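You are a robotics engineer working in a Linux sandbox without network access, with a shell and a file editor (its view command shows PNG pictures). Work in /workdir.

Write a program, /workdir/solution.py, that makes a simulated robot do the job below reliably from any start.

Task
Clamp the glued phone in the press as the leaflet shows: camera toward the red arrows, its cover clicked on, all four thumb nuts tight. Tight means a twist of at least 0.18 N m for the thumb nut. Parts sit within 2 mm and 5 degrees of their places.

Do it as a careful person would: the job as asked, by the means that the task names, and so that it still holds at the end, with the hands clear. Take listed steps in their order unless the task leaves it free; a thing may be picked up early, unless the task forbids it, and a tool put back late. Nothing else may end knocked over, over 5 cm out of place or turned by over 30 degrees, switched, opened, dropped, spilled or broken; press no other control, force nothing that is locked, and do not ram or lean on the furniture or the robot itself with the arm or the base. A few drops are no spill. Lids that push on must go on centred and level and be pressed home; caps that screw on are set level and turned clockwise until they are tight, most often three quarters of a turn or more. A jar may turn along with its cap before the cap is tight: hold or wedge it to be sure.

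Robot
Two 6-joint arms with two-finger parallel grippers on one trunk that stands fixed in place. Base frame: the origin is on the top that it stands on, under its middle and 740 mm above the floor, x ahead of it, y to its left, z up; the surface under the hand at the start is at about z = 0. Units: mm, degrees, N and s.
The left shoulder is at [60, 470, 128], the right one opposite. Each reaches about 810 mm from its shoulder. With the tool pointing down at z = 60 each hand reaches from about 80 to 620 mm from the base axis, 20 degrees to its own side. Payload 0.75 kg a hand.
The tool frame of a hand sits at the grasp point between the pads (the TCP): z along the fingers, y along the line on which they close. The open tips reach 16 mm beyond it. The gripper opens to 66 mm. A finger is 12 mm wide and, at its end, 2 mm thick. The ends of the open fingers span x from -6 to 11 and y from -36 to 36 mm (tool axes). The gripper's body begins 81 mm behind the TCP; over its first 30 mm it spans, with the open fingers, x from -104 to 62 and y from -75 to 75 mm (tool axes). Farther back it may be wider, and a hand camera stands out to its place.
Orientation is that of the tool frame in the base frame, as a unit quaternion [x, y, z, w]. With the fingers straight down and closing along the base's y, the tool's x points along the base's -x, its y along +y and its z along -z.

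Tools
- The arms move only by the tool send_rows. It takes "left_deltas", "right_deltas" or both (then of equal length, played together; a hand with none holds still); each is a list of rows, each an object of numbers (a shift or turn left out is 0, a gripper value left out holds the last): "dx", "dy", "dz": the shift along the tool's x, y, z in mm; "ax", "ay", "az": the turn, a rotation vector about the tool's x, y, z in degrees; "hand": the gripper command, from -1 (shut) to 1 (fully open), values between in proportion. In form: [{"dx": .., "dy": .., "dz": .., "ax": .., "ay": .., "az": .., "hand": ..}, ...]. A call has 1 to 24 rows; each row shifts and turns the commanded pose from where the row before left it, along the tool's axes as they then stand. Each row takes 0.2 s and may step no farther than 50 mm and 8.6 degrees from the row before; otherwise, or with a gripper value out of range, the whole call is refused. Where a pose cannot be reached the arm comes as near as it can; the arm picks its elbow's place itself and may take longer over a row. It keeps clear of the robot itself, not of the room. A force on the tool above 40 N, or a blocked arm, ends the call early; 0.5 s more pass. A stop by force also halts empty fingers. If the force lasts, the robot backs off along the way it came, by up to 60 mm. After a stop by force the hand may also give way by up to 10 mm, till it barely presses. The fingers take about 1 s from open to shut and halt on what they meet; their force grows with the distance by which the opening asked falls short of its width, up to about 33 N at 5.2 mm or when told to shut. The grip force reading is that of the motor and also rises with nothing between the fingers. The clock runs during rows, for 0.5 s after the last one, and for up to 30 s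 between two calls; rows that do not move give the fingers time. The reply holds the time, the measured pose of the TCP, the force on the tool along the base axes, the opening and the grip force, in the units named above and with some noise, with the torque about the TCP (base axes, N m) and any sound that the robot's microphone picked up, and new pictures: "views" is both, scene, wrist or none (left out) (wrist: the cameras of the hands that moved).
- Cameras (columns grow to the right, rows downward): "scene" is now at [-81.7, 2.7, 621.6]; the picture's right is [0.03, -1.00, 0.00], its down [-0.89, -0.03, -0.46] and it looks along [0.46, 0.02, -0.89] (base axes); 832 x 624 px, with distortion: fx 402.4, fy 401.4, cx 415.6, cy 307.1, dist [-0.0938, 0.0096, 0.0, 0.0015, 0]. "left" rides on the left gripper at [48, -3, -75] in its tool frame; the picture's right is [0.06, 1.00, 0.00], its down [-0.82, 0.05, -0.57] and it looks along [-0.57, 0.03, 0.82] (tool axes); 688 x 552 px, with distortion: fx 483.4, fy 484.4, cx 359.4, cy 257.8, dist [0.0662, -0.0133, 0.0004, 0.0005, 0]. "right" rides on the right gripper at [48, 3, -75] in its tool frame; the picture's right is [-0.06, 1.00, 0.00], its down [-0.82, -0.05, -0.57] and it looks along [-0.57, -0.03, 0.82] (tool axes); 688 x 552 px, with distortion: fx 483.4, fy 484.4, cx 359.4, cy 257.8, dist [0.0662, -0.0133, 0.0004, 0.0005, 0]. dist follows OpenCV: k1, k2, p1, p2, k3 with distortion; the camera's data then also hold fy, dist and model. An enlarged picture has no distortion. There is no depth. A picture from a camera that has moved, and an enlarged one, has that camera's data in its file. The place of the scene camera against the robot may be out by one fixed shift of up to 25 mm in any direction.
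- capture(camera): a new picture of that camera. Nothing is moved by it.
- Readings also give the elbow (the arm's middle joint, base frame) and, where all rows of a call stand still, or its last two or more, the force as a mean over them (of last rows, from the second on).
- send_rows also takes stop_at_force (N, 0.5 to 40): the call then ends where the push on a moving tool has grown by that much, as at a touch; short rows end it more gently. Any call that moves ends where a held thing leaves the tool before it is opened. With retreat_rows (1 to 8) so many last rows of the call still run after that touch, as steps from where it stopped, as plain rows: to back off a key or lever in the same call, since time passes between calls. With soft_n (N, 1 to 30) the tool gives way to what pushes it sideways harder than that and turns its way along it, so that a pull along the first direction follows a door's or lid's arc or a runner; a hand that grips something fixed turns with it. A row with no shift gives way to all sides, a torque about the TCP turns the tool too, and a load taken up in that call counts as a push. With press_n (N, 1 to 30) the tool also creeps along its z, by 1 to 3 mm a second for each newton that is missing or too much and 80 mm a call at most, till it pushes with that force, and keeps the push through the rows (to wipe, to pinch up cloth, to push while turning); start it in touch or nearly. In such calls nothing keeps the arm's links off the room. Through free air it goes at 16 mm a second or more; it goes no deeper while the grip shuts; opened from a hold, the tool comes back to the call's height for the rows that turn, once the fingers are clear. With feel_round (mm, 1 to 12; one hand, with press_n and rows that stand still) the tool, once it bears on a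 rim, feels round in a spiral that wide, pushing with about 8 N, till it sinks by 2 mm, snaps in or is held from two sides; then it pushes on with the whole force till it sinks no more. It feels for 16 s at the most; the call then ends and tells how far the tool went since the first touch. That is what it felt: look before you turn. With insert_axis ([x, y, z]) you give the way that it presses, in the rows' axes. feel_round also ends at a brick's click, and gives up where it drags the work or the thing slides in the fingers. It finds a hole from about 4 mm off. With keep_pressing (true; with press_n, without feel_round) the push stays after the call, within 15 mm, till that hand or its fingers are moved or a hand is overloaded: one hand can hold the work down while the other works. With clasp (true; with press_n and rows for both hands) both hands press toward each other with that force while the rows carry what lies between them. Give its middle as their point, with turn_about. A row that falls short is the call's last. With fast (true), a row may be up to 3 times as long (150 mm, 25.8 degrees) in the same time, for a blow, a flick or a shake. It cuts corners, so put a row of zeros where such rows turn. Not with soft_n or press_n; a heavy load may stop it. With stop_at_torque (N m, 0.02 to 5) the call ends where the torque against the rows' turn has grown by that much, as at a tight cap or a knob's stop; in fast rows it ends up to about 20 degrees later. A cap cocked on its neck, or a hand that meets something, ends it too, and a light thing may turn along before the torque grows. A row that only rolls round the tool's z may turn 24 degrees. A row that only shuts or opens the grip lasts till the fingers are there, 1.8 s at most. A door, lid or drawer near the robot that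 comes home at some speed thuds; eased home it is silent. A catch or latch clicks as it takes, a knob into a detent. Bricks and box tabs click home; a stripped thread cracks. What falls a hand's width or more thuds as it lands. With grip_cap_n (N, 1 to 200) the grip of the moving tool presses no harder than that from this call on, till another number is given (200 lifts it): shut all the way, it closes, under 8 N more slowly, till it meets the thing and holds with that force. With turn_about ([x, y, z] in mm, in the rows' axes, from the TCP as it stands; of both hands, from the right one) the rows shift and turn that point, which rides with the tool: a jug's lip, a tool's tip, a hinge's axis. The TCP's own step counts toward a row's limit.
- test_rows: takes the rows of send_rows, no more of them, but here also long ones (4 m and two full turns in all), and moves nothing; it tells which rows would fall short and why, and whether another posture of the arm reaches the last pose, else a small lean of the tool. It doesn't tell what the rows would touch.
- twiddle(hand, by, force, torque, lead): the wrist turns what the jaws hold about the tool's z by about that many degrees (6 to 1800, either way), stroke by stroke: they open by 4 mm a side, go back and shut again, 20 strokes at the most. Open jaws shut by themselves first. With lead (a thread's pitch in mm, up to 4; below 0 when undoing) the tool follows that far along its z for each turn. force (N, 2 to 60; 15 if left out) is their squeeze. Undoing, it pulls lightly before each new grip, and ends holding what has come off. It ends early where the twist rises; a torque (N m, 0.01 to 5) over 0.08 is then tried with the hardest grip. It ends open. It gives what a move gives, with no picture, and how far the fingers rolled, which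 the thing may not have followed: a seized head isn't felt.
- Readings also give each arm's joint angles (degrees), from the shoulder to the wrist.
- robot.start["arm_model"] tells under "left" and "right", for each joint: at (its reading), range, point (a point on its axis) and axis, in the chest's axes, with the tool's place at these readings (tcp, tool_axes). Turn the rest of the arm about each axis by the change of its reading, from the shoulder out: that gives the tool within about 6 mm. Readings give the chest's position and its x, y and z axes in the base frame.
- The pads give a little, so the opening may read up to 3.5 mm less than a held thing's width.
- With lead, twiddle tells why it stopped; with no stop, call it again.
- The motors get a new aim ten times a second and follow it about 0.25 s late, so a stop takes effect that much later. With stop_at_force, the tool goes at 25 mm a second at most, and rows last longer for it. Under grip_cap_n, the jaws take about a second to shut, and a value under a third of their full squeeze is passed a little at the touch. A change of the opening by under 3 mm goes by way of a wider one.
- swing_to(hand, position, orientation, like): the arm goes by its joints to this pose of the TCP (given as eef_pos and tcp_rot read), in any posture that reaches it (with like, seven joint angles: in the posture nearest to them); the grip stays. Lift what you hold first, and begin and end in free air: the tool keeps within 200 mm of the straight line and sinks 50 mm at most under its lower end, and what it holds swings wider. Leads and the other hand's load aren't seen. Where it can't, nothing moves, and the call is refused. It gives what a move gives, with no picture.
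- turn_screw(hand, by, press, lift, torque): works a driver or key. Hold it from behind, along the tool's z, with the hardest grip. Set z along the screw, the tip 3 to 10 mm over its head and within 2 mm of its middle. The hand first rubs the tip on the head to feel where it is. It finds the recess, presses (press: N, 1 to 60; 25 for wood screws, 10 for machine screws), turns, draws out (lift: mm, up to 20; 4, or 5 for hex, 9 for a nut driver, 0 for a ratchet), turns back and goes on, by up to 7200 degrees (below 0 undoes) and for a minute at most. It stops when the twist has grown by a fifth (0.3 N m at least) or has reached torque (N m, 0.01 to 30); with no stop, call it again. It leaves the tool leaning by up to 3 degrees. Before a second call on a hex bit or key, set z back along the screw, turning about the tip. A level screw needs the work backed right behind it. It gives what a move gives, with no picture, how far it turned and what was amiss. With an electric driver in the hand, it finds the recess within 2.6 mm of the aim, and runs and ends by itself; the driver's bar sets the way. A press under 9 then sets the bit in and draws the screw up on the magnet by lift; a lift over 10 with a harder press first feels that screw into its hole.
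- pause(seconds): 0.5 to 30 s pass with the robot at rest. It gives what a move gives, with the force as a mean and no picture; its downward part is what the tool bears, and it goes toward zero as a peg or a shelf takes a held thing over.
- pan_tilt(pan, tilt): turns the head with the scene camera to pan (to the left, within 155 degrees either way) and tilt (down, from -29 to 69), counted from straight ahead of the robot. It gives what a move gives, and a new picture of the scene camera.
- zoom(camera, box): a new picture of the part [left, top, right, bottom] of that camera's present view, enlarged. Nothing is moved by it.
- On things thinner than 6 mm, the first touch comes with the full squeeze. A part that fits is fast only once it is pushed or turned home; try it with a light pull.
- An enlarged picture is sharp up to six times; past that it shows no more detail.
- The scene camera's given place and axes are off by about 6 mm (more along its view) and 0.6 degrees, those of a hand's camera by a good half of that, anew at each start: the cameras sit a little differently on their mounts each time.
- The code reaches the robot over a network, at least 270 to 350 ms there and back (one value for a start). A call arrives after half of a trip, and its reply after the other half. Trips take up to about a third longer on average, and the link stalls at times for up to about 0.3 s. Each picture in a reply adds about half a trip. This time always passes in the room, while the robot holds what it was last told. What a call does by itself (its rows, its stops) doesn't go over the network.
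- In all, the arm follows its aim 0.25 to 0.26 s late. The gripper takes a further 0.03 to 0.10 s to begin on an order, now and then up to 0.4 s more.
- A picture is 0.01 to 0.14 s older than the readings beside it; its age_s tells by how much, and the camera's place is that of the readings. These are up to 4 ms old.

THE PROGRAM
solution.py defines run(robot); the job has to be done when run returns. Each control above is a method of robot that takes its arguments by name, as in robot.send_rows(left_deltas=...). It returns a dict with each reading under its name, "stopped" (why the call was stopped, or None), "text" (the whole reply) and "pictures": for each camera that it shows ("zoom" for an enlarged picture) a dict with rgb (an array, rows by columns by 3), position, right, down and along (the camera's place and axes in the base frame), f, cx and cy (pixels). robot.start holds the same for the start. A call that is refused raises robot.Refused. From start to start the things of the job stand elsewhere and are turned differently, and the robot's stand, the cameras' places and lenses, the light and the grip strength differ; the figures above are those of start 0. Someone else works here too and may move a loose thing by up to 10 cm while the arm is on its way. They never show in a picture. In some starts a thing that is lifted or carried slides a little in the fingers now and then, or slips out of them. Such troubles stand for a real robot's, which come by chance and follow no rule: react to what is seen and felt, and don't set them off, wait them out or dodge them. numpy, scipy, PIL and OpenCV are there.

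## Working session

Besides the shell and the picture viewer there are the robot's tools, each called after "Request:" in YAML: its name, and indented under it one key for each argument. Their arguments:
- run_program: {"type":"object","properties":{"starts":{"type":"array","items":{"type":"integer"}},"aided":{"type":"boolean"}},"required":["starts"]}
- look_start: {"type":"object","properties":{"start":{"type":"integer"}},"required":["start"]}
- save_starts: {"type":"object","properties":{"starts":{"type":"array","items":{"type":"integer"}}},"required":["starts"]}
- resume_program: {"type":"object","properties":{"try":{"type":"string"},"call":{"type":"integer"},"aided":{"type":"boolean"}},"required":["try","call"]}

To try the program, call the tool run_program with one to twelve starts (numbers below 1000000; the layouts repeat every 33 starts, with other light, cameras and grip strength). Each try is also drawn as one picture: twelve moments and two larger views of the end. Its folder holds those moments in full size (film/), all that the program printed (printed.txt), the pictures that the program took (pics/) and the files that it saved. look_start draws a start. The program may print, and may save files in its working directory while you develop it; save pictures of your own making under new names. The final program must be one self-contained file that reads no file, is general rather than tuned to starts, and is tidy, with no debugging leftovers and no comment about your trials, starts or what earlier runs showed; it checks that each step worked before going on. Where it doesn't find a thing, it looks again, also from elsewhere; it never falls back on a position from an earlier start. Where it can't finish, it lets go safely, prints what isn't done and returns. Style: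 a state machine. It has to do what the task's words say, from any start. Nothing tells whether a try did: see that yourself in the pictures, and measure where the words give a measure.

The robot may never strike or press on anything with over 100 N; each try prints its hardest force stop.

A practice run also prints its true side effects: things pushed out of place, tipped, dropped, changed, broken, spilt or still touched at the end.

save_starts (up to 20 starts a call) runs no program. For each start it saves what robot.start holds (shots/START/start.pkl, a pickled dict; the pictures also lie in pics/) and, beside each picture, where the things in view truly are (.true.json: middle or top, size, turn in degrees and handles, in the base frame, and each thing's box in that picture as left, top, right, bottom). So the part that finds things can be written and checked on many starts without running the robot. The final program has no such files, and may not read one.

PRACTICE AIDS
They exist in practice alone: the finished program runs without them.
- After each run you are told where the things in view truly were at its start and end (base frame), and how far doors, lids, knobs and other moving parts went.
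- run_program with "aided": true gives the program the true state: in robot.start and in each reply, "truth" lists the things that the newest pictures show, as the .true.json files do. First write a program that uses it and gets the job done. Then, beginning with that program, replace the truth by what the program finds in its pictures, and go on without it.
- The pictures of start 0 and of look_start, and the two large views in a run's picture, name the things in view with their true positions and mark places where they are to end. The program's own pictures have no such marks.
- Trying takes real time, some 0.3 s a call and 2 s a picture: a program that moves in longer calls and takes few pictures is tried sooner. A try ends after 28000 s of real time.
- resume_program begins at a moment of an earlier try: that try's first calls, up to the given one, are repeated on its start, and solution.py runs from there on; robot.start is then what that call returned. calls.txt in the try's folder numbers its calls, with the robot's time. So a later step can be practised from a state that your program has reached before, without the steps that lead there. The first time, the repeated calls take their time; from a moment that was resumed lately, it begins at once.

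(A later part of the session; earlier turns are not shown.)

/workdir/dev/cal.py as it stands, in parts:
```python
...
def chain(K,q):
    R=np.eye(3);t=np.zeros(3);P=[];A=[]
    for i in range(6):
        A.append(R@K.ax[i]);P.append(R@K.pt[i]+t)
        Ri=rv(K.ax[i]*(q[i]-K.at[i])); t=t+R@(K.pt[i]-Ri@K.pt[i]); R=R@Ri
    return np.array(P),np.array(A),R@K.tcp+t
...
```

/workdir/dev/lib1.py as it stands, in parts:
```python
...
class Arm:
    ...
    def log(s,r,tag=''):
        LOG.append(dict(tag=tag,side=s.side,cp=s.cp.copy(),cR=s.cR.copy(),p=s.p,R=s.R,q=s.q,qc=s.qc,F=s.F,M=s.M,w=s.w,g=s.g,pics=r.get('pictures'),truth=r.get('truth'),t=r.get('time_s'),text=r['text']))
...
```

```bash
cd /workdir; cat dev/e3.py; python3 dev/cal.py v 2>&1 | head -24; python3 -c "
import pickle
for l in pickle.load(open('runs/005_start1/log.pkl','rb'))[:3]: print(l['text'])"
```

```text
def run(robot):
    L,R=Arm(robot,'left'),Arm(robot,'right')
    rng=np.random.default_rng(2)
    L.go([340,290,220],DOWN)
    R.go([300,-60,120],DOWN,hold=2)
    A=R
    dirs=np.array([1,1,1,1,1,1.]); cnt=np.zeros(6)
    for i in range(70):
        e=A.q-A.qc
        step=np.zeros(6)
        for j in range(6):
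            if cnt[j]>=5:
                dirs[j]*=-1; cnt[j]=0; step[j]=[.3,1.6,.7,.3,.4,.4][j]
            else: step[j]=rng.choice([.05,.1,.2,.3])*(1.5 if j==1 else 1)
        q0=A.q.copy()
        A.go(*A.K.fk(A.qc+dirs*step),hold=2 if i<40 else 0,tag='s')
        cnt+=((A.q-q0)*dirs>.04)
        if i%7==6: r=robot.pause(seconds=1); A.read(r); A.log(r,'pause')
    save()
===== v
right [-0.03  0.16 -0.06 -0.06 -0.01  0.01]
right [-0.07 -0.08 -0.14  0.06 -0.09 -0.02]
right [ 0.11 -0.11 -0.11  0.05  0.02  0.02]
right [ 0.01 -0.05  0.20 -0.02  0.02  0.01]
right [ 0.02  0.14 -0.10 -0.05  0.02  0.03]
right [ 0.03 -0.19 -0.03  0.02  0.01 -0.01]
right [ 0.06 -0.21  0.18  0.07  0.05  0.01]
right [-0.14  0.27  0.01 -0.03 -0.02 -0.04]
left [-0.08  0.14 -0.26 -0.05 -0.04 -0.01]
left [-0.22  0.04 -0.36  0.01 -0.07  0.03]
left [ 0.05 -0.16  0.06  0.12 -0.06  0.02]
left [ 0.18 -0.05  0.27 -0.02 -0.05 -0.01]
left [-0.15  0.19 -0.14  0.00  0.00 -0.01]
left [ 0.11 -0.16 -0.09 -0.02  0.01  0.00]
left [-0.07 -0.00  0.45 -0.01  0.06 -0.06]
left [-0.02  0.13 -0.35  0.05 -0.04  0.01]
left [ 0.11 -0.10  0.42 -0.05  0.09 -0.03]
left [ 0.03  0.08 -0.06 -0.04 -0.01  0.01]
left [ 0.06 -0.02  0.08 -0.01  0.06  0.04]
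1 rms [0.10 0.14 0.22 0.05 0.05 0.02]
 press [ 5.34 -3.92  1.19  0.18]
 off [-1.92 -0.37  0.34  5.55 -0.57  2.15] mount [-0.79  0.75 -0.18 -0.28 -0.11 -0.04] sag  back 
 off [ 0.77  0.44 -0.63 -3.29  1.17 -0.38] mount [-2.89  0.41  2.56 -0.03 -0.02 -0.01] sag  back 
time_s: 2.0
left_eef_pos: [341.6, 288.8, 216.4]
left_tcp_rot: [-0.003, 1.0, 0.0, -0.007]
left_wrist_force: [11.6, -8.8, 4.4]
left_moment: [0.17, 0.31, 0.01]
left_gripper_width: 66.1
left_grip_force: 0.1
left_joint angles: [32.5, -4.1, 0.0, 97.1, 0.4, 87.7, 32.7]
left_elbow: [89.3, 450.0, 430.1]
right_eef_pos: [358.6, -215.1, 218.3]
right_tcp_rot: [-0.002, 1.0, -0.004, -0.004]
right_wrist_force: [1.0, -0.9, 1.2]
right_moment: [0.1, 0.11, 0.03]
right_gripper_width: 66.1
right_grip_force: 0.1
right_joint angles: [40.5, 6.9, 0.0, 83.3, 0.0, 90.5, 40.3]
right_elbow: [130.8, -408.4, 419.4]
left joints allow a turn about the tool's z of: [200.0, -140.0]
chest position: [0.1, 0.0, 127.9]
chest axes: [[1.0, 0.0, 0.0], [0.0, 1.0, 0.0], [0.0, 0.0, 1.0]]
head pan, tilt: [-0.1, 61.5]
time_s: 4.6
left_eef_pos: [341.1, 290.3, 215.7]
left_tcp_rot: [-0.003, 1.0, 0.0, -0.007]
left_wrist_force: [10.5, -7.4, 5.6]
left_moment: [0.18, 0.33, 0.03]
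left_gripper_width: 66.1
left_grip_force: 0.1
left_joint angles: [32.4, -4.4, 0.0, 97.4, 0.4, 87.7, 32.6]
left_elbow: [91.3, 450.0, 432.6]
right_eef_pos: [248.3, 34.0, 143.1]
right_tcp_rot: [-0.001, 1.0, -0.004, 0.001]
right_wrist_force: [-6.3, -21.4, -4.0]
right_moment: [-0.17, 0.14, 0.05]
right_gripper_width: 66.1
right_grip_force: 0.0
right_joint angles: [69.6, 40.5, 0.0, 44.6, -0.2, 95.2, 69.4]
right_elbow: [140.9, -245.4, 319.2]
right joints allow a turn about the tool's z of: [100.0, -240.0]
chest position: [0.1, 0.0, 127.9]
chest axes: [[1.0, 0.0, 0.0], [0.0, 1.0, 0.0], [0.0, 0.0, 1.0]]
head pan, tilt: [-0.1, 61.5]
time_s: 6.6
left_eef_pos: [340.9, 290.4, 215.7]
left_tcp_rot: [-0.003, 1.0, 0.0, -0.007]
left_wrist_force: [9.3, -6.4, 3.0]
left_mean force: [9.79, -6.83, 3.74]
left_moment: [0.19, 0.31, 0.02]
left_gripper_width: 66.1
left_grip_force: 0.0
left_joint angles: [32.3, -4.4, 0.0, 97.5, 0.4, 87.6, 32.6]
left_elbow: [93.8, 451.4, 430.4]
right_eef_pos: [248.3, 35.2, 143.4]
right_tcp_rot: [-0.001, 1.0, -0.002, 0.002]
right_wrist_force: [-4.4, -15.6, -2.9]
right_mean force: [-5.98, -17.94, -4.18]
right_moment: [-0.03, 0.12, 0.03]
right_gripper_width: 0.0
right_grip_force: 19.6
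right_joint angles: [69.6, 40.8, 0.0, 44.1, -0.2, 95.3, 69.4]
right_elbow: [143.3, -246.0, 318.9]
right joints allow a turn about the tool's z of: [100.0, -240.0]
chest position: [0.1, 0.0, 127.9]
chest axes: [[1.0, 0.0, 0.0], [0.0, 1.0, 0.0], [0.0, 0.0, 1.0]]
head pan, tilt: [-0.1, 61.5]
```

```bash
mkdir -p /workdir/dev/src; cd /workdir/dev/src
cat > 00_head.py <<'EOF'
"""Clamp the glued phone in the press, step by step as the leaflet shows.

Units are mm, degrees, N and s; poses are 4 x 4 matrices in the base frame.
"""
import cv2
import numpy as np
from scipy.optimize import least_squares
from scipy.spatial import ConvexHull
from scipy.spatial.transform import Rotation
EOF
cat > 10_geometry.py <<'EOF'
# ---------------------------------------------------------------------------
# Geometry
# ---------------------------------------------------------------------------

DOWN = np.diag([-1.0, 1.0, -1.0, 1.0])


def shift(x=0.0, y=0.0, z=0.0):
    pose = np.eye(4)
    pose[:3, 3] = x, y, z
    return pose


def turn(x=0.0, y=0.0, z=0.0):
    """The pose that turns by this rotation vector."""
    pose = np.eye(4)
    pose[:3, :3] = cv2.Rodrigues(np.radians([x, y, z], dtype=float))[0]
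    return pose


def framed(axes, origin):
    """The pose with these (nearly orthonormal) axes and this origin."""
    u, _, vt = np.linalg.svd(np.array(axes, float).T)
    pose = shift(*origin)
    pose[:3, :3] = u @ vt
    return pose


def inverse(pose):
    back = np.eye(4)
    back[:3, :3] = pose[:3, :3].T
    back[:3, 3] = -pose[:3, :3].T @ pose[:3, 3]
    return back


def carry(pose, points):
    return np.asarray(points, float) @ pose[:3, :3].T + pose[:3, 3]


def rotation_vector(matrix):
    return Rotation.from_matrix(matrix[:3, :3]).as_rotvec(degrees=True)


def difference(goal, pose):
    """The shift and the turn, along the base axes, that lead from pose to goal."""
    return np.r_[goal[:3, 3] - pose[:3, 3], rotation_vector(goal[:3, :3] @ pose[:3, :3].T)]


def nudged(pose, step):
    """The pose after a shift and a turn about its own origin, along the base axes."""
    moved = turn(*step[3:]) @ pose
    moved[:3, 3] = pose[:3, 3] + step[:3]
    return moved


def heading(pose):
    return np.degrees(np.arctan2(pose[1, 0], pose[0, 0]))


def tilt(pose):
    """How far the pose's z axis is from the vertical, either way up."""
    return np.degrees(np.arccos(min(1.0, abs(pose[2, 2]))))


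def wrapped(angle, period=360.0):
    return (angle + period / 2) % period - period / 2


def box(x0, x1, y0, y1, z0, z1):
    return np.array([[x, y, z] for x in (x0, x1) for y in (y0, y1) for z in {z0, z1}], float)


def circle(radius, z, x=0.0, y=0.0, count=32):
    angles = np.arange(count) * 2 * np.pi / count
    return np.c_[x + radius * np.cos(angles), y + radius * np.sin(angles), np.full(count, float(z))]


def oblong(length, width, radius, z):
    """A level rectangle with rounded corners."""
    arcs = []
    for quarter, (sx, sy) in enumerate(((1, 1), (-1, 1), (-1, -1), (1, -1))):
        angles = np.radians(90 * quarter + np.linspace(0, 90, 6))
        arcs.append(np.c_[sx * (length / 2 - radius) + radius * np.cos(angles),
                          sy * (width / 2 - radius) + radius * np.sin(angles), np.full(6, float(z))])
    return np.vstack(arcs)
EOF
cat > 20_vision.py <<'EOF'
# ---------------------------------------------------------------------------
# Vision: fitting the outlines of known shapes to the edges in a picture
# ---------------------------------------------------------------------------

BRIGHT = np.array([1, 1, 1]) / 3
DARK = -BRIGHT
RED = np.array([1, -0.5, -0.5])


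class View:
    """A picture with its lens and with the camera's pose."""

    def __init__(self, picture, pose):
        self.rgb = np.asarray(picture["rgb"], np.float32)
        self.height, self.width = self.rgb.shape[:2]
        self.pose = pose
        self.focal = np.array([picture["f"], picture.get("fy", picture["f"])], float)
        self.centre = np.array([picture["cx"], picture["cy"]], float)
        self.lens = np.array(picture.get("dist", [0] * 5), float)

    @staticmethod
    def given_pose(picture):
        return framed([picture["right"], picture["down"], picture["along"]], picture["position"])

    def local(self, points):
        return (np.asarray(points, float) - self.pose[:3, 3]) @ self.pose[:3, :3]

    def pixels(self, points):
        local = self.local(points)
        depth = np.maximum(local[..., 2], 1)
        x, y = local[..., 0] / depth, local[..., 1] / depth
        k1, k2, p1, p2, k3 = self.lens
        r2 = np.minimum(x * x + y * y, 2.5)
        gain = 1 + r2 * (k1 + r2 * (k2 + r2 * k3))
        bent = np.stack([x * gain + 2 * p1 * x * y + p2 * (r2 + 2 * x * x),
                         y * gain + p1 * (r2 + 2 * y * y) + 2 * p2 * x * y], -1)
        return bent * self.focal + self.centre

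    def pixels_per_mm(self, point):
        return self.focal[0] / max(self.local(point)[2], 1)

    def inside(self, pixels, border=0):
        return ((pixels >= border) & (pixels <= np.array([self.width, self.height]) - 1 - border)).all(-1)

    def sample(self, pixels, image=None):
        pixels = np.asarray(pixels, np.float32)
        return cv2.remap(self.rgb if image is None else image, pixels[..., 0], pixels[..., 1],
                         cv2.INTER_LINEAR, borderMode=cv2.BORDER_REPLICATE)

    def box_round(self, points):
        """The box in the picture, 4 to 3 and at most a sixfold enlargement, that holds these points."""
        pixels = self.pixels(points)
        low, high = pixels.min(0), pixels.max(0)
        full = np.array([self.width, self.height], float)
        half = full * np.clip(((high - low) / full).max(), 1 / 6, 0.9) / 2
        middle = np.clip((low + high) / 2, half, full - half)
        return [int(round(v)) for v in (*(middle - half), *(middle + half))]


class Body:
    """A convex solid, or a flat patch that is seen from the side `facing`.

    Its outline is looked for if `edged`; `tint` weighs the colours so that the inside
    is the brighter side (None: any contrast); the outline lower than `above` is left out.
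    """

    def __init__(self, points, tint=None, facing=None, edged=True, above=-np.inf):
        self.points = np.asarray(points, float)
        self.tint, self.facing, self.edged, self.above = tint, facing, edged, above
        self.planes = None if facing is not None else np.unique(ConvexHull(self.points).equations.round(6), axis=0)

    def hides(self, eye, points, margin):
        """Which points lie behind this body, grown by the margin, as seen from the eye."""
        if self.planes is None:
            return np.zeros(len(points), bool)
        rays = points - eye
        length = np.linalg.norm(rays, axis=1)
        slope = rays / length[:, None] @ self.planes[:, :3].T
        slope = np.where(np.abs(slope) < 1e-9, 1e-9, slope)
        crossing = (margin - self.planes[:, :3] @ eye - self.planes[:, 3]) / slope
        enters = np.where(slope < 0, crossing, 0).max(1)
        leaves = np.where(slope > 0, crossing, np.inf).min(1)
        return (enters < leaves) & (enters < length - 4 * margin - 0.5)

    def outline(self, view, pose, spacing):
        """Points along the silhouette, and a step onward from each, in the body's own frame."""
        local = view.local(carry(pose, self.points))
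        flat = local[:, :2] / np.maximum(local[:, 2:], 1) * view.focal
        first = cv2.convexHull(flat.astype(np.float32), returnPoints=False)[:, 0]
        second = np.roll(first, -1)
        lengths = np.linalg.norm(flat[second] - flat[first], axis=1)
        ends = np.cumsum(lengths)
        count = int(np.clip(ends[-1] / spacing, 10, 160))
        along = (np.arange(count) + 0.5) * ends[-1] / count
        side = np.searchsorted(ends, along)
        left = ends[side] - along
        edges = (self.points[second] - self.points[first])[side]
        points = self.points[second][side] - edges * (left / lengths[side])[:, None]
        corner = (lengths[side] > 12) & (np.minimum(left, lengths[side] - left) < 2)
        keep = ~corner & (points[:, 2] >= self.above)
        return points[keep], edges[keep] * 0.01


class Outline:
    """The visible silhouette points of a shape (a list of bodies) at some pose."""

    def __init__(self, view, shape, pose, blockers=(), spacing=5):
        eye = carry(inverse(pose), view.pose[:3, 3])
        margin = 2.5 / view.pixels_per_mm(pose[:3, 3])
        parts = [(np.zeros((0, 3)),) * 3]
        for body in shape:
            if not body.edged or (body.facing is not None and (eye - body.points[0]) @ body.facing <= 0):
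                continue
            points, steps = body.outline(view, pose, spacing)
            seen = view.inside(view.pixels(carry(pose, points)), 4)
            for other in shape:
                if other is not body and seen.any():
                    seen &= ~other.hides(eye, points, margin)
            tint = np.zeros(3) if body.tint is None else body.tint
            parts.append((points[seen], steps[seen], np.tile(tint, (seen.sum(), 1))))
        points, steps, tints = (np.vstack(column) for column in zip(*parts))
        seen = ~hidden(view, carry(pose, points), blockers, margin + 0.7)
        self.points, self.tints = points[seen], tints[seen]
        self.pixels = view.pixels(carry(pose, self.points))
        along = view.pixels(carry(pose, self.points + steps[seen])) - self.pixels
        along /= np.linalg.norm(along, axis=1, keepdims=True) + 1e-12
        self.along, self.normals = along, np.c_[along[:, 1], -along[:, 0]]

    def contrast(self, step):
        """Edge strength from the colour step (inside less outside) at each point."""
        tinted = np.einsum("n...c,nc->n...", step, self.tints)
        plain = np.sqrt((step * step).mean(-1))
        return np.where(self.tints.any(1).reshape((-1,) + (1,) * (plain.ndim - 1)), tinted, plain)

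    def best_shift(self, view, radius):
        """The shift in the picture, within the radius, that lays the outline on the most contrast."""
        stride = max(1.5, radius / 22)
        grid = np.arange(-radius, radius + 0.01, stride)
        shifts = np.stack(np.meshgrid(grid, grid), -1).reshape(-1, 2)
        image = cv2.GaussianBlur(view.rgb, (0, 0), 0.8 * stride)
        places, across = self.pixels[:, None] + shifts, self.normals[:, None] * stride
        step = view.sample(places - across, image) - view.sample(places + across, image)
        score = np.clip(self.contrast(step), -25, 25).sum(0)
        return shifts[np.argmax(score * (1 - 0.15 * (shifts ** 2).sum(1) / radius ** 2))]

    def nearest_edges(self, view, reach):
        """How far out along its normal each point's edge lies, and how strong that is."""
        offsets = np.arange(-reach - 2, reach + 2.01, 0.5)
        places = self.pixels[:, None] + self.normals[:, None] * offsets[:, None]
        profile = sum(view.sample(places + self.along[:, None] * side) for side in (-1.3, 0, 1.3)) / 3
        strength = self.contrast(profile[:, :-4] - profile[:, 4:])
        profile = 255 * (profile / 255) ** 1.5
        slope = cv2.GaussianBlur(self.contrast(profile[:, :-4] - profile[:, 4:]), (5, 1), 1.0)
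        offsets = offsets[3:-3]
        peaks = (slope[:, 1:-1] >= slope[:, :-2]) & (slope[:, 1:-1] > slope[:, 2:])
        strength = np.where(peaks, strength[:, 1:-1], 0)
        best = np.argmax(np.sqrt(np.maximum(strength, 0)) * np.exp(-0.4 * (offsets / reach) ** 2), 1)
        rows = np.arange(len(best))
        before, peak, after = slope[rows, best], slope[rows, best + 1], slope[rows, best + 2]
        fraction = np.clip((before - after) / np.minimum(before - 2 * peak + after, -1e-6), -1, 1)
        return offsets[best] + 0.25 * fraction, strength[rows, best]


def hidden(view, points, blockers, margin):
    """Which points are hidden by the blockers, a list of (shape, pose)."""
    result = np.zeros(len(points), bool)
    for shape, pose in blockers:
        back = inverse(pose)
        eye, local = carry(back, view.pose[:3, 3]), carry(back, points)
        for body in shape:
            result |= body.hides(eye, local, margin)
    return result


def fit(view, shape, guess, spread, blockers=(), search=0.0, slack=1.5):
    """The shape's pose that fits the picture, and the share of its outline that lies on edges.

    `spread` says how far the guess may be out (three shifts, three turns, base axes), `search`
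    how many mm to look around for the shape, `slack` how many mm its outline may then still be off.
    """
    spread = np.asarray(spread, float) + 1e-3
    scale = view.pixels_per_mm(guess[:3, 3])
    pose = guess

    def rates(points):
        places = carry(pose, points)
        base = view.pixels(places)
        by_shift = np.stack([view.pixels(places + 0.1 * axis) - base for axis in np.eye(3)], -1) / 0.1
        by_turn = np.cross((places - pose[:3, 3])[:, None], by_shift) * np.pi / 180
        return np.concatenate([by_shift, by_turn], -1)

    if search:
        outline = Outline(view, shape, pose, blockers, 8)
        if len(outline.points) < 8:
            return guess, 0.0
        rate = rates(outline.points).mean(0) * spread
        move = rate.T @ np.linalg.solve(rate @ rate.T, outline.best_shift(view, search * scale))
        pose = nudged(pose, move * spread)
    reach = max(slack * scale, 3.0)
    for reach in [*np.geomspace(reach, 3, 2 + int(np.log(reach / 3) / 0.5)), 3]:
        outline = Outline(view, shape, pose, blockers)
        if len(outline.points) < 8:
            return guess, 0.0
        offsets, strength = outline.nearest_edges(view, reach)
        edges = outline.pixels + outline.normals * offsets[:, None]
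        trust = np.clip((strength - 5) / 10, 0, 1) / (0.4 ** 2 * max(1, len(edges) / 40))
        rate = np.einsum("nk,nkj->nj", outline.normals, rates(outline.points))
        for softness in (0.6, 0.3, 0.2, 0.2):
            misses = ((edges - view.pixels(carry(pose, outline.points))) * outline.normals).sum(1)
            weights = trust / (1 + (misses / (softness * reach)) ** 2)
            matrix = rate.T @ (rate * weights[:, None]) + np.diag(spread ** -2)
            pull = rate.T @ (weights * misses) + difference(guess, pose) / spread ** 2
            pose = nudged(pose, np.linalg.solve(matrix, pull))
    return pose, float(np.mean((np.abs(misses) < max(1.2, 0.2 * scale)) & (strength > 8)))
EOF
cat > 30_models.py <<'EOF'
# ---------------------------------------------------------------------------
# The things of the job, and the hand
# ---------------------------------------------------------------------------

UP = np.array([0.0, 0.0, 1.0])
PLATE_TOP = 16.0
STUDS = [(x, y) for y in (48.0, -48.0) for x in (35.0, -35.0)]
STUD_HEIGHT = 51.0


def press_shape():
    """The press, from the middle of its plate's top; its red arrows point along x."""
    def block(x0, x1, y0, y1):
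        return np.vstack([box(x0, x1, y0, y1, 0, 9), box(x0 + 2, x1 - 2, y0 + 2, y1 - 2, 11, 11)])

    shape = [Body(box(-79, 79, -65.1, 65.1, -10, 0), BRIGHT, above=-0.01)]
    for side in (1, -1):
        shape.append(Body([[77, 50 * side, 0], [60, 59 * side, 0], [60, 41 * side, 0]], RED, UP))
        shape.append(Body(block(62.5, 68.5, -16, 16) * [side, 1, 1], RED if side > 0 else DARK))
        shape += [Body(block(45, 55, 30, 36) * [end, side, 1], DARK) for end in (1, -1)]
    for x, y in STUDS:
        shape.append(Body(np.vstack([circle(3, 0, x, y, 16), circle(3, STUD_HEIGHT - 1.5, x, y, 16),
                                     circle(1.9, STUD_HEIGHT, x, y, 16)])))
    return shape


PRESS = press_shape()

# Sections through a finger: z, x from and to, y from and to (counted from its pad).
FINGER = [(16, -1.75, 8.24, -0.14, 1.45), (-10, -10.9, 13.5, 1.0, 12.8), (-60, -30, 26, 2.0, 34)]


def fingers_shape(opening):
    shape = []
    for side in (1, -1):
        rings = [box(x0, x1, y0 + opening / 2, y1 + opening / 2, z, z) * [1, side, 1] for z, x0, x1, y0, y1 in FINGER]
        shape += [Body(np.vstack(pair), DARK) for pair in zip(rings, rings[1:])]
    return shape
EOF
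cat > 40_arm.py <<'EOF'
# ---------------------------------------------------------------------------
# The arms
# ---------------------------------------------------------------------------

JOINTS = [0, 1, 3, 4, 5, 6]
FULL_OPENING = 66.0


class Setback(Exception):
    """A step did not go as planned."""


class Chain:
    """The kinematics of one arm."""

    def __init__(self, model, chest):
        self.home = np.array(model["at"], float)[JOINTS]
        self.points = np.array(model["point"], float)[JOINTS] + chest
        axes = np.array(model["axis"], float)[JOINTS]
        self.axes = axes / np.linalg.norm(axes, axis=1, keepdims=True)
        self.tool = framed(model["tool_axes"], np.array(model["tcp"]) + chest)

    def links(self, angles):
        """The tool's pose, and a point and the direction of each joint's axis."""
        pose, points, axes = np.eye(4), [], []
        for point, axis, angle in zip(self.points, self.axes, angles - self.home):
            points.append(carry(pose, point))
            axes.append(pose[:3, :3] @ axis)
            joint = turn(*(axis * angle))
            joint[:3, 3] = point - joint[:3, :3] @ point
            pose = pose @ joint
        return pose @ self.tool, np.array(points), np.array(axes)

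    def forward(self, angles):
        return self.links(angles)[0]

    def rates(self, angles, point=(0, 0, 0)):
        """The tool's pose, and how a point of the tool shifts and turns with each joint."""
        pose, points, axes = self.links(angles)
        return pose, np.vstack([np.cross(axes, carry(pose, point) - points).T * np.pi / 180, axes.T])

    def solve(self, goal, angles):
        for _ in range(30):
            pose, rates = self.rates(angles)
            step = np.linalg.solve(rates, difference(goal, pose))
            size = np.abs(step).max()
            angles = angles + step * min(1, 20 / max(size, 1e-9))
            if size < 0.01:
                return angles
        return None


class Arm:
    """One arm with its hand and camera.

    The joints' readings are out by fixed `offsets`, and each joint stops short of its command
    by a lag that depends on the way it came. Poses given to an arm are true ones.
    """

    def __init__(self, rig, side):
        start = rig.robot.start
        self.rig, self.side = rig, side
        self.sign = 1 if side == "left" else -1
        self.chain = Chain(start["arm_model"][side], np.array(start["chest position"], float).round())
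        self.shoulder = self.chain.points[1]
        self.offsets, self.footing = np.zeros(6), np.eye(4)
        self.lag_up = np.array([-0.16, 0.0, -0.3, -0.15, -0.28, -0.25])
        self.lag_down = np.array([0.19, 1.9, 0.7, 0.25, 0.1, 0.2])
        self.read(start)
        self.command = self.reading
        self.mount = inverse(self.reading) @ View.given_pose(start["pictures"][side])
        self.given_mount = self.mount

    def read(self, reply):
        reading = shift(*reply[self.side + "_eef_pos"])
        reading[:3, :3] = Rotation.from_quat(reply[self.side + "_tcp_rot"]).as_matrix()
        angles = np.array(reply[self.side + "_joint angles"], float)[JOINTS]
        pose, rates = self.chain.rates(angles)
        weights = np.array([10, 10, 10, 20, 20, 20.0])
        self.angles = angles + np.linalg.lstsq(np.vstack([rates * weights[:, None], np.eye(6) * 28]),
                                               np.r_[difference(reading, pose) * weights, np.zeros(6)], rcond=None)[0]
        self.reading = reading
        self.opening = reply[self.side + "_gripper_width"]

    def tool_at(self, angles):
        return self.footing @ self.chain.forward(angles + self.offsets)

    @property
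    def tool(self):
        return self.tool_at(self.angles)

    @property
    def fingers(self):
        return fingers_shape(self.opening), self.tool

    def angles_for(self, goal, near=None):
        """The readings at which the tool is truly at the goal; None if there are none."""
        if near is None:
            wrist = carry(goal, [0, 0, -200]) - self.shoulder
            if np.linalg.norm(wrist) > 603:
                return None
            bearing = np.degrees(np.arctan2(wrist[1], wrist[0]))
            bend = 2 * np.degrees(np.arccos(np.linalg.norm(wrist) / 606))
            rise = np.degrees(np.arctan2(wrist[2], np.hypot(*wrist[:2])))
            near = np.array([-self.sign * bearing, 79 - rise - bend / 2, bend, 0, 90 + rise - bend / 2, 0])
            near[5] = -self.sign * rotation_vector(inverse(self.chain.forward(near)) @ goal)[2] * ROLL_SENSE[self.side]
        angles = self.chain.solve(inverse(self.footing) @ goal, near + self.offsets)
        return None if angles is None else angles - self.offsets
EOF
cd /workdir; python3 -c "
import pickle,numpy as np
exec(''.join(open('dev/src/'+f).read() for f in ['00_head.py','10_geometry.py','20_vision.py','30_models.py','40_arm.py']))
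s=pickle.load(open('shots/1/start.pkl','rb'))
for side in('left','right'):
    c=Chain(s['arm_model'][side],np.array([0,0,127.9]))
    for q in ([0,0,90,0,90,0],[0,0,0,0,0,0],[30,0,90,0,90,20],[0,90,0,0,0,0]):
        T,P,A=c.links(np.array(q,float)); print(side,q,T[:3,3].round(1),T[:3,0].round(2),T[:3,2].round(2),P[2].round(1),P[4].round(1))
    print(c.links(np.array([0,0,90,0,90,0.]))[2].round(2))
"; python3 -c "
import pickle
for i in range(0,33,4):
    s=pickle.load(open(f'/workdir/shots/{i}/start.pkl','rb')); print(s['chest position'],s['arm_model']['left']['point'][1])"
```

```text
left [0, 0, 90, 0, 90, 0] [419.6 470.  228.2] [-1. -0. -0.] [ 0. -0. -1.] [119.6 469.9 428. ] [419.6 470.  427.9]
left [0, 0, 0, 0, 0, 0] [119.6 470.  927.7] [ 1. -0.  0.] [-0. -0.  1.] [119.6 469.9 428. ] [119.6 470.  728. ]
left [30, 0, 90, 0, 90, 20] [371.4 290.2 228.2] [-0.98  0.17 -0.  ] [ 0. -0. -1.] [111.5 440.2 428. ] [371.4 290.2 427.9]
left [0, 90, 0, 0, 0, 0] [859.8 470.   68.3] [ 0. -0. -1.] [ 1. -0.  0.] [360.1 469.9  68.3] [660.1 469.9  68.3]
[[ 0.  0. -1.]
 [ 0.  1.  0.]
 [ 0.  1. -0.]
 [-1.  0.  0.]
 [ 0.  1. -0.]
 [ 0.  0.  1.]]
right [0, 0, 90, 0, 90, 0] [ 419.7 -470.1  228.2] [-1.  0. -0.] [ 0.  0. -1.] [ 119.5 -470.   428. ] [ 419.5 -470.1  427.9]
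right [0, 0, 0, 0, 0, 0] [ 119.4 -470.1  927.7] [1. 0. 0.] [-0.  0.  1.] [ 119.5 -470.   428. ] [ 119.5 -470.   728. ]
right [30, 0, 90, 0, 90, 20] [ 371.5 -290.3  228.2] [-0.98 -0.17 -0.  ] [ 0.  0. -1.] [ 111.5 -440.3  428. ] [ 371.4 -290.3  427.9]
right [0, 90, 0, 0, 0, 0] [ 859.8 -470.1   68.5] [ 0.  0. -1.] [ 1. -0.  0.] [ 360.1 -470.    68.4] [ 660.1 -470.1   68.4]
[[ 0.  0.  1.]
 [ 0.  1.  0.]
 [ 0.  1.  0.]
 [ 1. -0. -0.]
 [ 0.  1.  0.]
 [ 0.  0. -1.]]
[0.1, -0.1, 127.9] [60.0, 470.0, 0.0]
[-0.1, -0.0, 127.9] [60.0, 470.0, 0.0]
[-0.1, -0.0, 128.0] [60.0, 470.0, 0.0]
[0.0, -0.1, 128.1] [60.0, 470.0, 0.0]
[0.1, -0.1, 128.0] [60.0, 470.0, 0.0]
[0.1, 0.0, 127.9] [60.0, 470.0, 0.0]
[0.2, 0.1, 128.0] [60.0, 470.0, 0.0]
[0.1, 0.2, 128.0] [60.0, 470.0, 0.0]
[-0.1, -0.1, 128.1] [60.0, 470.0, 0.0]
```

```bash
cd /workdir/dev/src
python3 - <<'EOF'
s=open('40_arm.py').read()
i=s.index("    def angles_for(")
s=s[:i]+'''    def angles_for(self, goal, near=None):
        """The readings at which the tool is truly at the goal; None if there are none."""
        if near is None:
            wrist = carry(goal, [0, 0, -200]) - self.shoulder
            if np.linalg.norm(wrist) > 603:
                return None
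            bearing = np.degrees(np.arctan2(wrist[1], wrist[0]))
            half = np.degrees(np.arccos(np.linalg.norm(wrist) / 606))
            rise = np.degrees(np.arctan2(wrist[2], np.hypot(*wrist[:2])))
            near = np.array([-self.sign * bearing, 79 - rise - half, 11 + 2 * half, 0, 90 + rise - half, 0])
            near[5] = -self.sign * heading(inverse(self.chain.forward(near)) @ goal)
        angles = self.chain.solve(inverse(self.footing) @ goal, near + self.offsets)
        return None if angles is None else wrapped(angles - self.offsets)

    def workable(self, angles):
        """Whether this posture keeps clear of the joints' ends, of a stretched arm and of the side wall."""
        if angles is None or not ((angles > LOWEST_ANGLES) & (angles < HIGHEST_ANGLES)).all():
            return False
        return self.sign * self.chain.links(angles)[1][2, 1] < ELBOW_LIMIT

    def way(self, goals, pace):
        """Joint readings along straight lines through the goals."""
        steps = [self.angles]
        for goal in goals:
            first, last = steps[-1], self.angles_for(goal)
            if last is None:
                raise Setback("a pose is out of reach")
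            origin = self.tool_at(first)[:3, 3]
            line = goal[:3, 3] - origin
            spin = np.linalg.norm(difference(goal, self.tool_at(first))[3:])
            count = int(max(np.linalg.norm(line) / pace, spin / 7, np.abs(last - first).max() / 9)) + 1
            for share in np.arange(1, count + 1) / count:
                between = first + (last - first) * share
                pose = self.tool_at(between)
                pose[:3, 3] = origin + line * share
                angles = self.angles_for(pose, between)
                steps.append(between if angles is None or np.abs(angles - between).max() > 45 else angles)
        return steps[1:]

    def rows_to(self, command):
        step = inverse(self.command) @ command
        spin = rotation_vector(step)
        count = int(max(np.linalg.norm(step[:3, 3]) / 48, np.linalg.norm(spin) / 8.4)) + 1
        self.command = command
        return [dict(zip(("dx", "dy", "dz", "ax", "ay", "az"),
                         map(float, (*(step[:3, 3] @ turn(*(spin * i / count))[:3, :3] / count), *(spin / count)))))
                for i in range(count)]

    def send(self, rows, **options):
        for first in range(0, len(rows), 24):
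            reply = self.rig.call("send_rows", **{self.side + "_deltas": rows[first:first + 24]}, **options)
            trouble = reply["stopped"] or ("out of reach" in reply["text"] and "a row was out of reach")
            if trouble:
                self.command = self.reading
                raise Setback(f"the {self.side} arm stopped: {trouble}")
        return reply

    def drive(self, steps, opening=None, learn=0.5, **options):
        """Take the joints through these readings, with commands that make up for their lags."""
        rows, expected = [], self.angles
        for angles in steps:
            sense = np.sign(angles - expected) * (np.abs(angles - expected) > 0.05)
            expected = np.where(sense, angles, expected)
            lag = (self.lag_up + self.lag_down + sense * (self.lag_up - self.lag_down)) / 2
            rows += self.rows_to(self.chain.forward(expected - lag))
        if opening is not None:
            rows[0]["hand"] = self.hand_value(opening)
        self.send(rows, **options)
        miss = learn * np.clip(self.angles - expected, -1, 1)
        self.lag_up = self.lag_up + miss * (sense > 0)
        self.lag_down = self.lag_down + miss * (sense < 0)
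        middle = (self.lag_up + self.lag_down) / 2
        self.lag_up, self.lag_down = np.minimum(self.lag_up, middle - 0.05), np.maximum(self.lag_down, middle + 0.05)

    def go(self, *goals, pace=40, learn=0.3, **options):
        self.drive(self.way(goals, pace), learn=learn, **options)

    def settle(self, goal, point=(0, 0, 0), within=0.4, spin=2.0, tries=4):
        """Bring a point of the tool, and the tool's heading, to the goal's by small steps of four joints."""
        for _ in range(tries):
            miss = np.r_[carry(goal, point) - carry(self.tool, point), difference(goal, self.tool)[5]]
            if np.hypot(*miss[:2]) < within and abs(miss[2]) < 2.5 * within and abs(miss[3]) < spin:
                return
            rates = self.chain.rates(self.angles + self.offsets, point)[1]
            step = np.zeros(6)
            step[[1, 3, 4, 5]] = np.linalg.solve(rates[[0, 1, 2, 5]][:, [1, 3, 4, 5]], miss)
            if np.abs(step).max() > 1.5:
                self.go(goal)
            else:
                self.drive([self.angles + step])

    def swing(self, goal):
        """Go to the goal by an absolute command, from which the rows count anew."""
        angles = self.angles_for(goal)
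        command = self.chain.forward(angles - (self.lag_up + self.lag_down) / 2)
        reply = self.rig.call("swing_to", hand=self.side, position=command[:3, 3].tolist(),
                              orientation=Rotation.from_matrix(command[:3, :3]).as_quat().tolist(),
                              like=np.insert(angles, 2, 0).tolist())
        self.command = self.reading if reply["stopped"] else command

    @staticmethod
    def hand_value(opening):
        return float(np.clip(2 * opening / FULL_OPENING - 1, -1, 1))

    def set_opening(self, opening, **options):
        self.send([{"hand": self.hand_value(opening)}], **options)

    def look(self, points=None):
        """A picture of the hand's camera; enlarged on these points, if there are any."""
        pose = self.tool @ self.mount
        if points is None:
            return View(self.rig.robot.capture(camera=self.side)["pictures"][self.side], pose)
        frame = View(self.rig.robot.start["pictures"][self.side], pose).box_round(points)
        return View(self.rig.robot.zoom(camera=self.side, box=frame)["pictures"]["zoom"], pose)


class Rig:
    """The robot: two arms and the scene camera."""

    def __init__(self, robot):
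        self.robot = robot
        self.arms = [Arm(self, side) for side in ("left", "right")]
        self.scene = None

    def call(self, name, **arguments):
        try:
            reply = getattr(self.robot, name)(**arguments)
        except self.robot.Refused as refusal:
            raise Setback(f"{name} was refused: {refusal}") from refusal
        for arm in self.arms:
            arm.read(reply)
        return reply

    def aim_head(self, pan, tilt_down):
        picture = self.call("pan_tilt", pan=pan, tilt=tilt_down)["pictures"]["scene"]
        self.scene = View(picture, View.given_pose(picture))

    def look(self, points=None):
        """A picture of the scene camera; enlarged on these points, if there are any."""
        if points is None:
            return View(self.robot.capture(camera="scene")["pictures"]["scene"], self.scene.pose)
        frame = self.scene.box_round(points)
        return View(self.robot.zoom(camera="scene", box=frame)["pictures"]["zoom"], self.scene.pose)
'''
s=s.replace('''FULL_OPENING = 66.0
''','''FULL_OPENING = 66.0
LOWEST_ANGLES = np.array([-165, -60, 30, -80, 20, -168])
HIGHEST_ANGLES = np.array([165, 66, 170, 80, 121, 168])
ELBOW_LIMIT = 485.0
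''')
open('40_arm.py','w').write(s)
EOF
cat > 50_calib.py <<'EOF'
# ---------------------------------------------------------------------------
# Calibration: the press is the gauge for both arms and for the scene camera
# ---------------------------------------------------------------------------

# Views of the press: the hand's turn, its lean outward and sideways, and its height.
GAUGE_VIEWS = [(0, 5, 0, 160), (-35, 5, 22, 130), (-75, 15, -15, 170), (-115, 28, 5, 130), (-30, -12, -12, 130),
               (20, 20, -22, 140), (65, 12, 20, 130), (110, 28, -5, 160), (45, -5, 0, 200)]


class TopView:
    """The table as seen from straight above, made from a scene picture; rows run along x."""

    CELL = 2.0
    CORNER = np.array([-20.0, -480.0])
    CELLS = (320, 480)

    def __init__(self, view, height):
        grid = np.moveaxis(np.indices(self.CELLS), 0, -1) * self.CELL + self.CORNER
        self.points = np.dstack([grid, np.full(self.CELLS, float(height))])
        self.rgb = view.sample(view.pixels(self.points))

    @classmethod
    def stencil(cls, layers, yaw, radius):
        """A square picture of these (outline points, value) layers, turned by yaw."""
        half, fine = int(radius / cls.CELL), 4
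        image = np.zeros(((2 * half + 1) * fine,) * 2 + np.shape(layers[0][1]), np.float32)
        for points, value in layers:
            cells = (carry(turn(z=yaw), points)[:, 1::-1] / cls.CELL + half + 0.5) * fine - 0.5
            cv2.fillConvexPoly(image, cv2.convexHull(cells.round().astype(np.int32)), np.atleast_1d(value).tolist())
        return cv2.resize(image, (2 * half + 1,) * 2, interpolation=cv2.INTER_AREA)


def find_press(view):
    """The press's rough pose in a scene picture: a pale plate on a dark mat, its red marks ahead."""
    top = TopView(view, PLATE_TOP)
    pale = np.log(top.rgb.min(-1) + 20)
    pale = np.minimum(pale, np.percentile(pale, 90))
    red = np.clip(top.rgb @ RED / (top.rgb.max(-1) + 20), 0, 0.4).astype(np.float32)
    marks = [(body.points, 1.0) for body in PRESS if body.tint is RED]
    best = (-np.inf, None)
    for yaw in range(0, 360, 6):
        plate = TopView.stencil([(PRESS[0].points, 1.0)], yaw, 124)
        around = TopView.stencil([(box(-93, 93, -79, 79, 0, 0), 1.0)], yaw, 124) - plate
        reds = TopView.stencil(marks, yaw, 124)
        score = (cv2.filter2D(pale, -1, plate / plate.sum() - around / around.sum())
                 + 2 * cv2.filter2D(red, -1, reds / reds.sum() - plate / plate.sum()))
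        cell = np.unravel_index(np.argmax(score), score.shape)
        best = max(best, (score[cell], shift(*top.points[cell]) @ turn(z=yaw)), key=lambda entry: entry[0])
    return best[1]


class Calibration:
    """Finds the joints' offsets, the cameras' mounts and the press's pose from pictures of the press."""

    ARM_SPREAD = np.r_[[2.5] * 6, [2.5] * 3, [0.3] * 3, 1, 1, 1.5]
    PRESS_SPREAD = np.array([15, 15, 1.5])
    SIGHT_SPREAD = np.array([0.3, 0.3, 0.3, 0.1, 0.1, 0.1])

    def __init__(self, rig, press):
        self.rig, self.first_press, self.press = rig, press, press
        self.sightings = []
        self.values = np.zeros(3 + 2 * len(self.ARM_SPREAD))

    def adopt(self, values):
        self.press = nudged(self.first_press, np.r_[values[:2], 0, 0, 0, values[2]])
        for arm, own in zip(self.rig.arms, values[3:].reshape(2, -1)):
            arm.offsets, arm.mount, arm.footing = own[:6], nudged(arm.given_mount, own[6:12]), shift(*own[12:])

    def misses(self):
        ahead = shift(z=120)
        return np.array([difference(self.press @ camera @ ahead, arm.tool_at(angles) @ arm.mount @ ahead)
                         for arm, angles, camera in self.sightings]) / self.SIGHT_SPREAD

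    def solve(self):
        spread = np.r_[self.PRESS_SPREAD, self.ARM_SPREAD, self.ARM_SPREAD]

        def residuals(values):
            self.adopt(values)
            return np.r_[self.misses().ravel(), values / spread]

        self.values = least_squares(residuals, self.values, x_scale=spread, loss="soft_l1", f_scale=3, ftol=1e-3).x
        self.adopt(self.values)

    def gauge_pose(self, arm, yaw, outward, sideways, height):
        toward = self.press[:3, 3] - arm.shoulder
        bearing = np.degrees(np.arctan2(toward[1], toward[0]))
        attitude = turn(z=bearing) @ turn(x=sideways, y=-outward) @ turn(z=yaw) @ DOWN
        eye, sight = carry(attitude, arm.mount[:3, 3]), carry(attitude, [-0.42, 0, 0.91])
        distance = (PLATE_TOP - height - eye[2]) / sight[2]
        return shift(*(self.press[:3, 3] - sight * distance - eye)) @ attitude

    def sight(self, arm):
        """Add a picture of the press from where the arm stands."""
        view = arm.look()
        known = sum(entry[0] is arm for entry in self.sightings)
        doubt = (45, 20, 15, 10)[min(known, 3)]
        seen, share = fit(view, PRESS, self.press, [doubt] * 3 + [6] * 3, [arm.fingers], doubt, 8)
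        seen, share = fit(view, PRESS, seen, [10] * 3 + [4] * 3, [arm.fingers], slack=3)
        if share > 0.6:
            self.sightings.append((arm, arm.angles, inverse(seen) @ view.pose))
            self.solve()

    def calibrate(self, arm):
        for yaw, outward, sideways, height in GAUGE_VIEWS:
            poses = (self.gauge_pose(arm, yaw, outward + more, sideways, height) for more in (0, 6, 12, 18))
            pose = next((pose for pose in poses if arm.workable(arm.angles_for(pose))), None)
            if pose is not None:
                arm.go(pose, opening=FULL_OPENING)
                self.sight(arm)
        if sum(entry[0] is arm for entry in self.sightings) < 5:
            raise Setback(f"the {arm.side} camera did not make out the press often enough")
EOF
cd /workdir
cat > dev/core.py <<'EOF'
import glob,pickle,json,sys,os,time
_src=sorted(glob.glob('/workdir/dev/src/*.py'))
for _f in _src: exec(compile(open(_f).read(),_f,'exec'))
np.set_printoptions(precision=2,suppress=True,floatmode='fixed',linewidth=200)
class Still:
    class Refused(Exception): pass
    def __init__(s,n): s.start=pickle.load(open(f'/workdir/shots/{n}/start.pkl','rb'))
def truth(n): return json.load(open(f'/workdir/shots/{n}/pics/000_scene.true.json'))['things']
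EOF
cat > tmp/t1.py <<'EOF'
exec(open('/workdir/dev/core.py').read())
for n in range(0,33):
    r=Still(n); pic=r.start['pictures']['scene']; v=View(pic,View.given_pose(pic))
    t=time.time(); P=find_press(v); t=time.time()-t
    P2,sh=fit(v,PRESS,P,[10,10,10,1,1,5],search=8,slack=6)
    ph=[x for x in truth(n) if x['name']=='glued phone'][0]['centre']
    print(n,P[:2,3]-[0,ph[1]-143],round(heading(P)),P2[:3,3]-[0,ph[1]-143,0],round(heading(P2),1),round(sh,2),round(t,2))
for n in (0,1,6):
    rig=Rig(Still(n)); ph=[x for x in truth(n) if x['name']=='glued phone'][0]['centre']
    c=Calibration(rig,shift(311,ph[1]-143,16))
    for a in rig.arms:
        out=[]
        for g in GAUGE_VIEWS:
            ok=[m for m in (0,6,12,18) if a.workable(a.angles_for(c.gauge_pose(a,g[0],g[1]+m,*g[2:])))]
            out.append(ok[0] if ok else None)
        print(n,a.side,out)
EOF
python3 tmp/t1.py
```

```text
0 [308.00  -4.00] 0 [306.54  -2.70  17.15] -0.6 0.9 2.63
1 [318.00   0.00] 0 [312.79   0.21  20.64] -0.2 0.93 2.71
2 [312.00   6.00] 0 [306.49   5.93  23.01] -0.1 0.92 2.44
3 [318.00   0.00] 0 [315.66   1.48  18.04] -0.2 0.92 2.5
4 [310.00  -4.00] 0 [314.40  -4.50  10.61] -0.2 0.94 2.42
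5 [330.00   6.00] 0 [325.01   6.09  22.23] 0.1 0.96 3.06
6 [320.00   4.00] 0 [314.89   4.65  22.80] 0.2 0.93 2.62
7 [326.00  20.00] 0 [311.28  20.15  32.64] 0.0 0.91 2.47
8 [304.00 -10.00] 0 [297.33  -9.84  23.74] -0.1 0.91 2.64
9 [312.00  -2.00] 0 [298.53  -1.90  32.64] 0.2 0.95 2.35
10 [300.00  -2.00] 0 [290.18  -0.61  28.17] -0.4 0.94 2.96
11 [316.00   4.00] 0 [312.11   4.67  20.81] -0.5 0.93 2.62
12 [308.00   6.00] 0 [307.84   5.77  16.11] 0.4 0.93 2.8
13 [318.00   4.00] 0 [314.59   4.89  20.24] 0.4 0.88 2.67
14 [318.00  -2.00] 0 [299.53  -1.33  38.25] -0.1 0.94 2.46
15 [314.00   8.00] 0 [317.45   9.37  10.87] -0.5 0.92 2.77
16 [310.00  18.00] 0 [298.90  16.27  30.40] 0.5 0.95 3.12
17 [320.00  10.00] 0 [307.52  10.00  31.17] -0.2 0.9 2.96
18 [328.00  16.00] 0 [319.39  14.98  25.50] 0.1 0.95 2.45
19 [306.00  -8.00] 0 [306.92  -8.34  14.07] -0.2 0.91 3.62
20 [326.00  -6.00] 0 [316.96  -6.41  25.48] -0.4 0.94 2.56
21 [316.00   8.00] 0 [309.37   8.19  23.75] -0.2 0.9 2.54
22 [308.00  -2.00] 0 [298.10  -2.18  26.38] -0.6 0.89 2.4
23 [294.00  -4.00] 0 [292.00  -3.43  18.98] 0.1 0.89 2.97
24 [322.00   2.00] 0 [311.10   0.86  28.94] -0.4 0.95 2.35
25 [324.00  -2.00] 0 [319.58  -1.30  20.96] 0.5 0.94 2.6
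26 [316.00  -2.00] 0 [303.49  -1.26  32.21] 0.2 0.96 2.74
27 [304.00  20.00] 0 [295.30  18.46  25.92] 0.2 0.9 3.92
28 [298.00   6.00] 0 [298.53   5.22  14.82] 0.5 0.91 2.34
29 [306.00  -2.00] 0 [308.72  -1.12  11.01] -0.1 0.92 2.35
30 [316.00   8.00] 0 [309.80   8.55  24.23] 0.4 0.92 2.78
31 [318.00  -4.00] 0 [319.26  -2.63  14.95] -0.5 0.93 2.66
32 [320.00   4.00] 0 [312.84   4.73  25.30] 0.2 0.93 3.05
0 left [0, 0, 0, 0, 6, 0, 0, 0, 6]
0 right [0, 0, 0, 0, 0, 0, 0, 0, 0]
1 left [0, 0, 0, 0, 0, 0, 0, 0, 0]
1 right [0, 0, 0, 0, 6, 0, 0, 0, 6]
6 left [0, 0, 0, 0, 0, 0, 0, 0, 0]
6 right [0, 0, 0, 0, 18, 0, 0, 0, 12]
```

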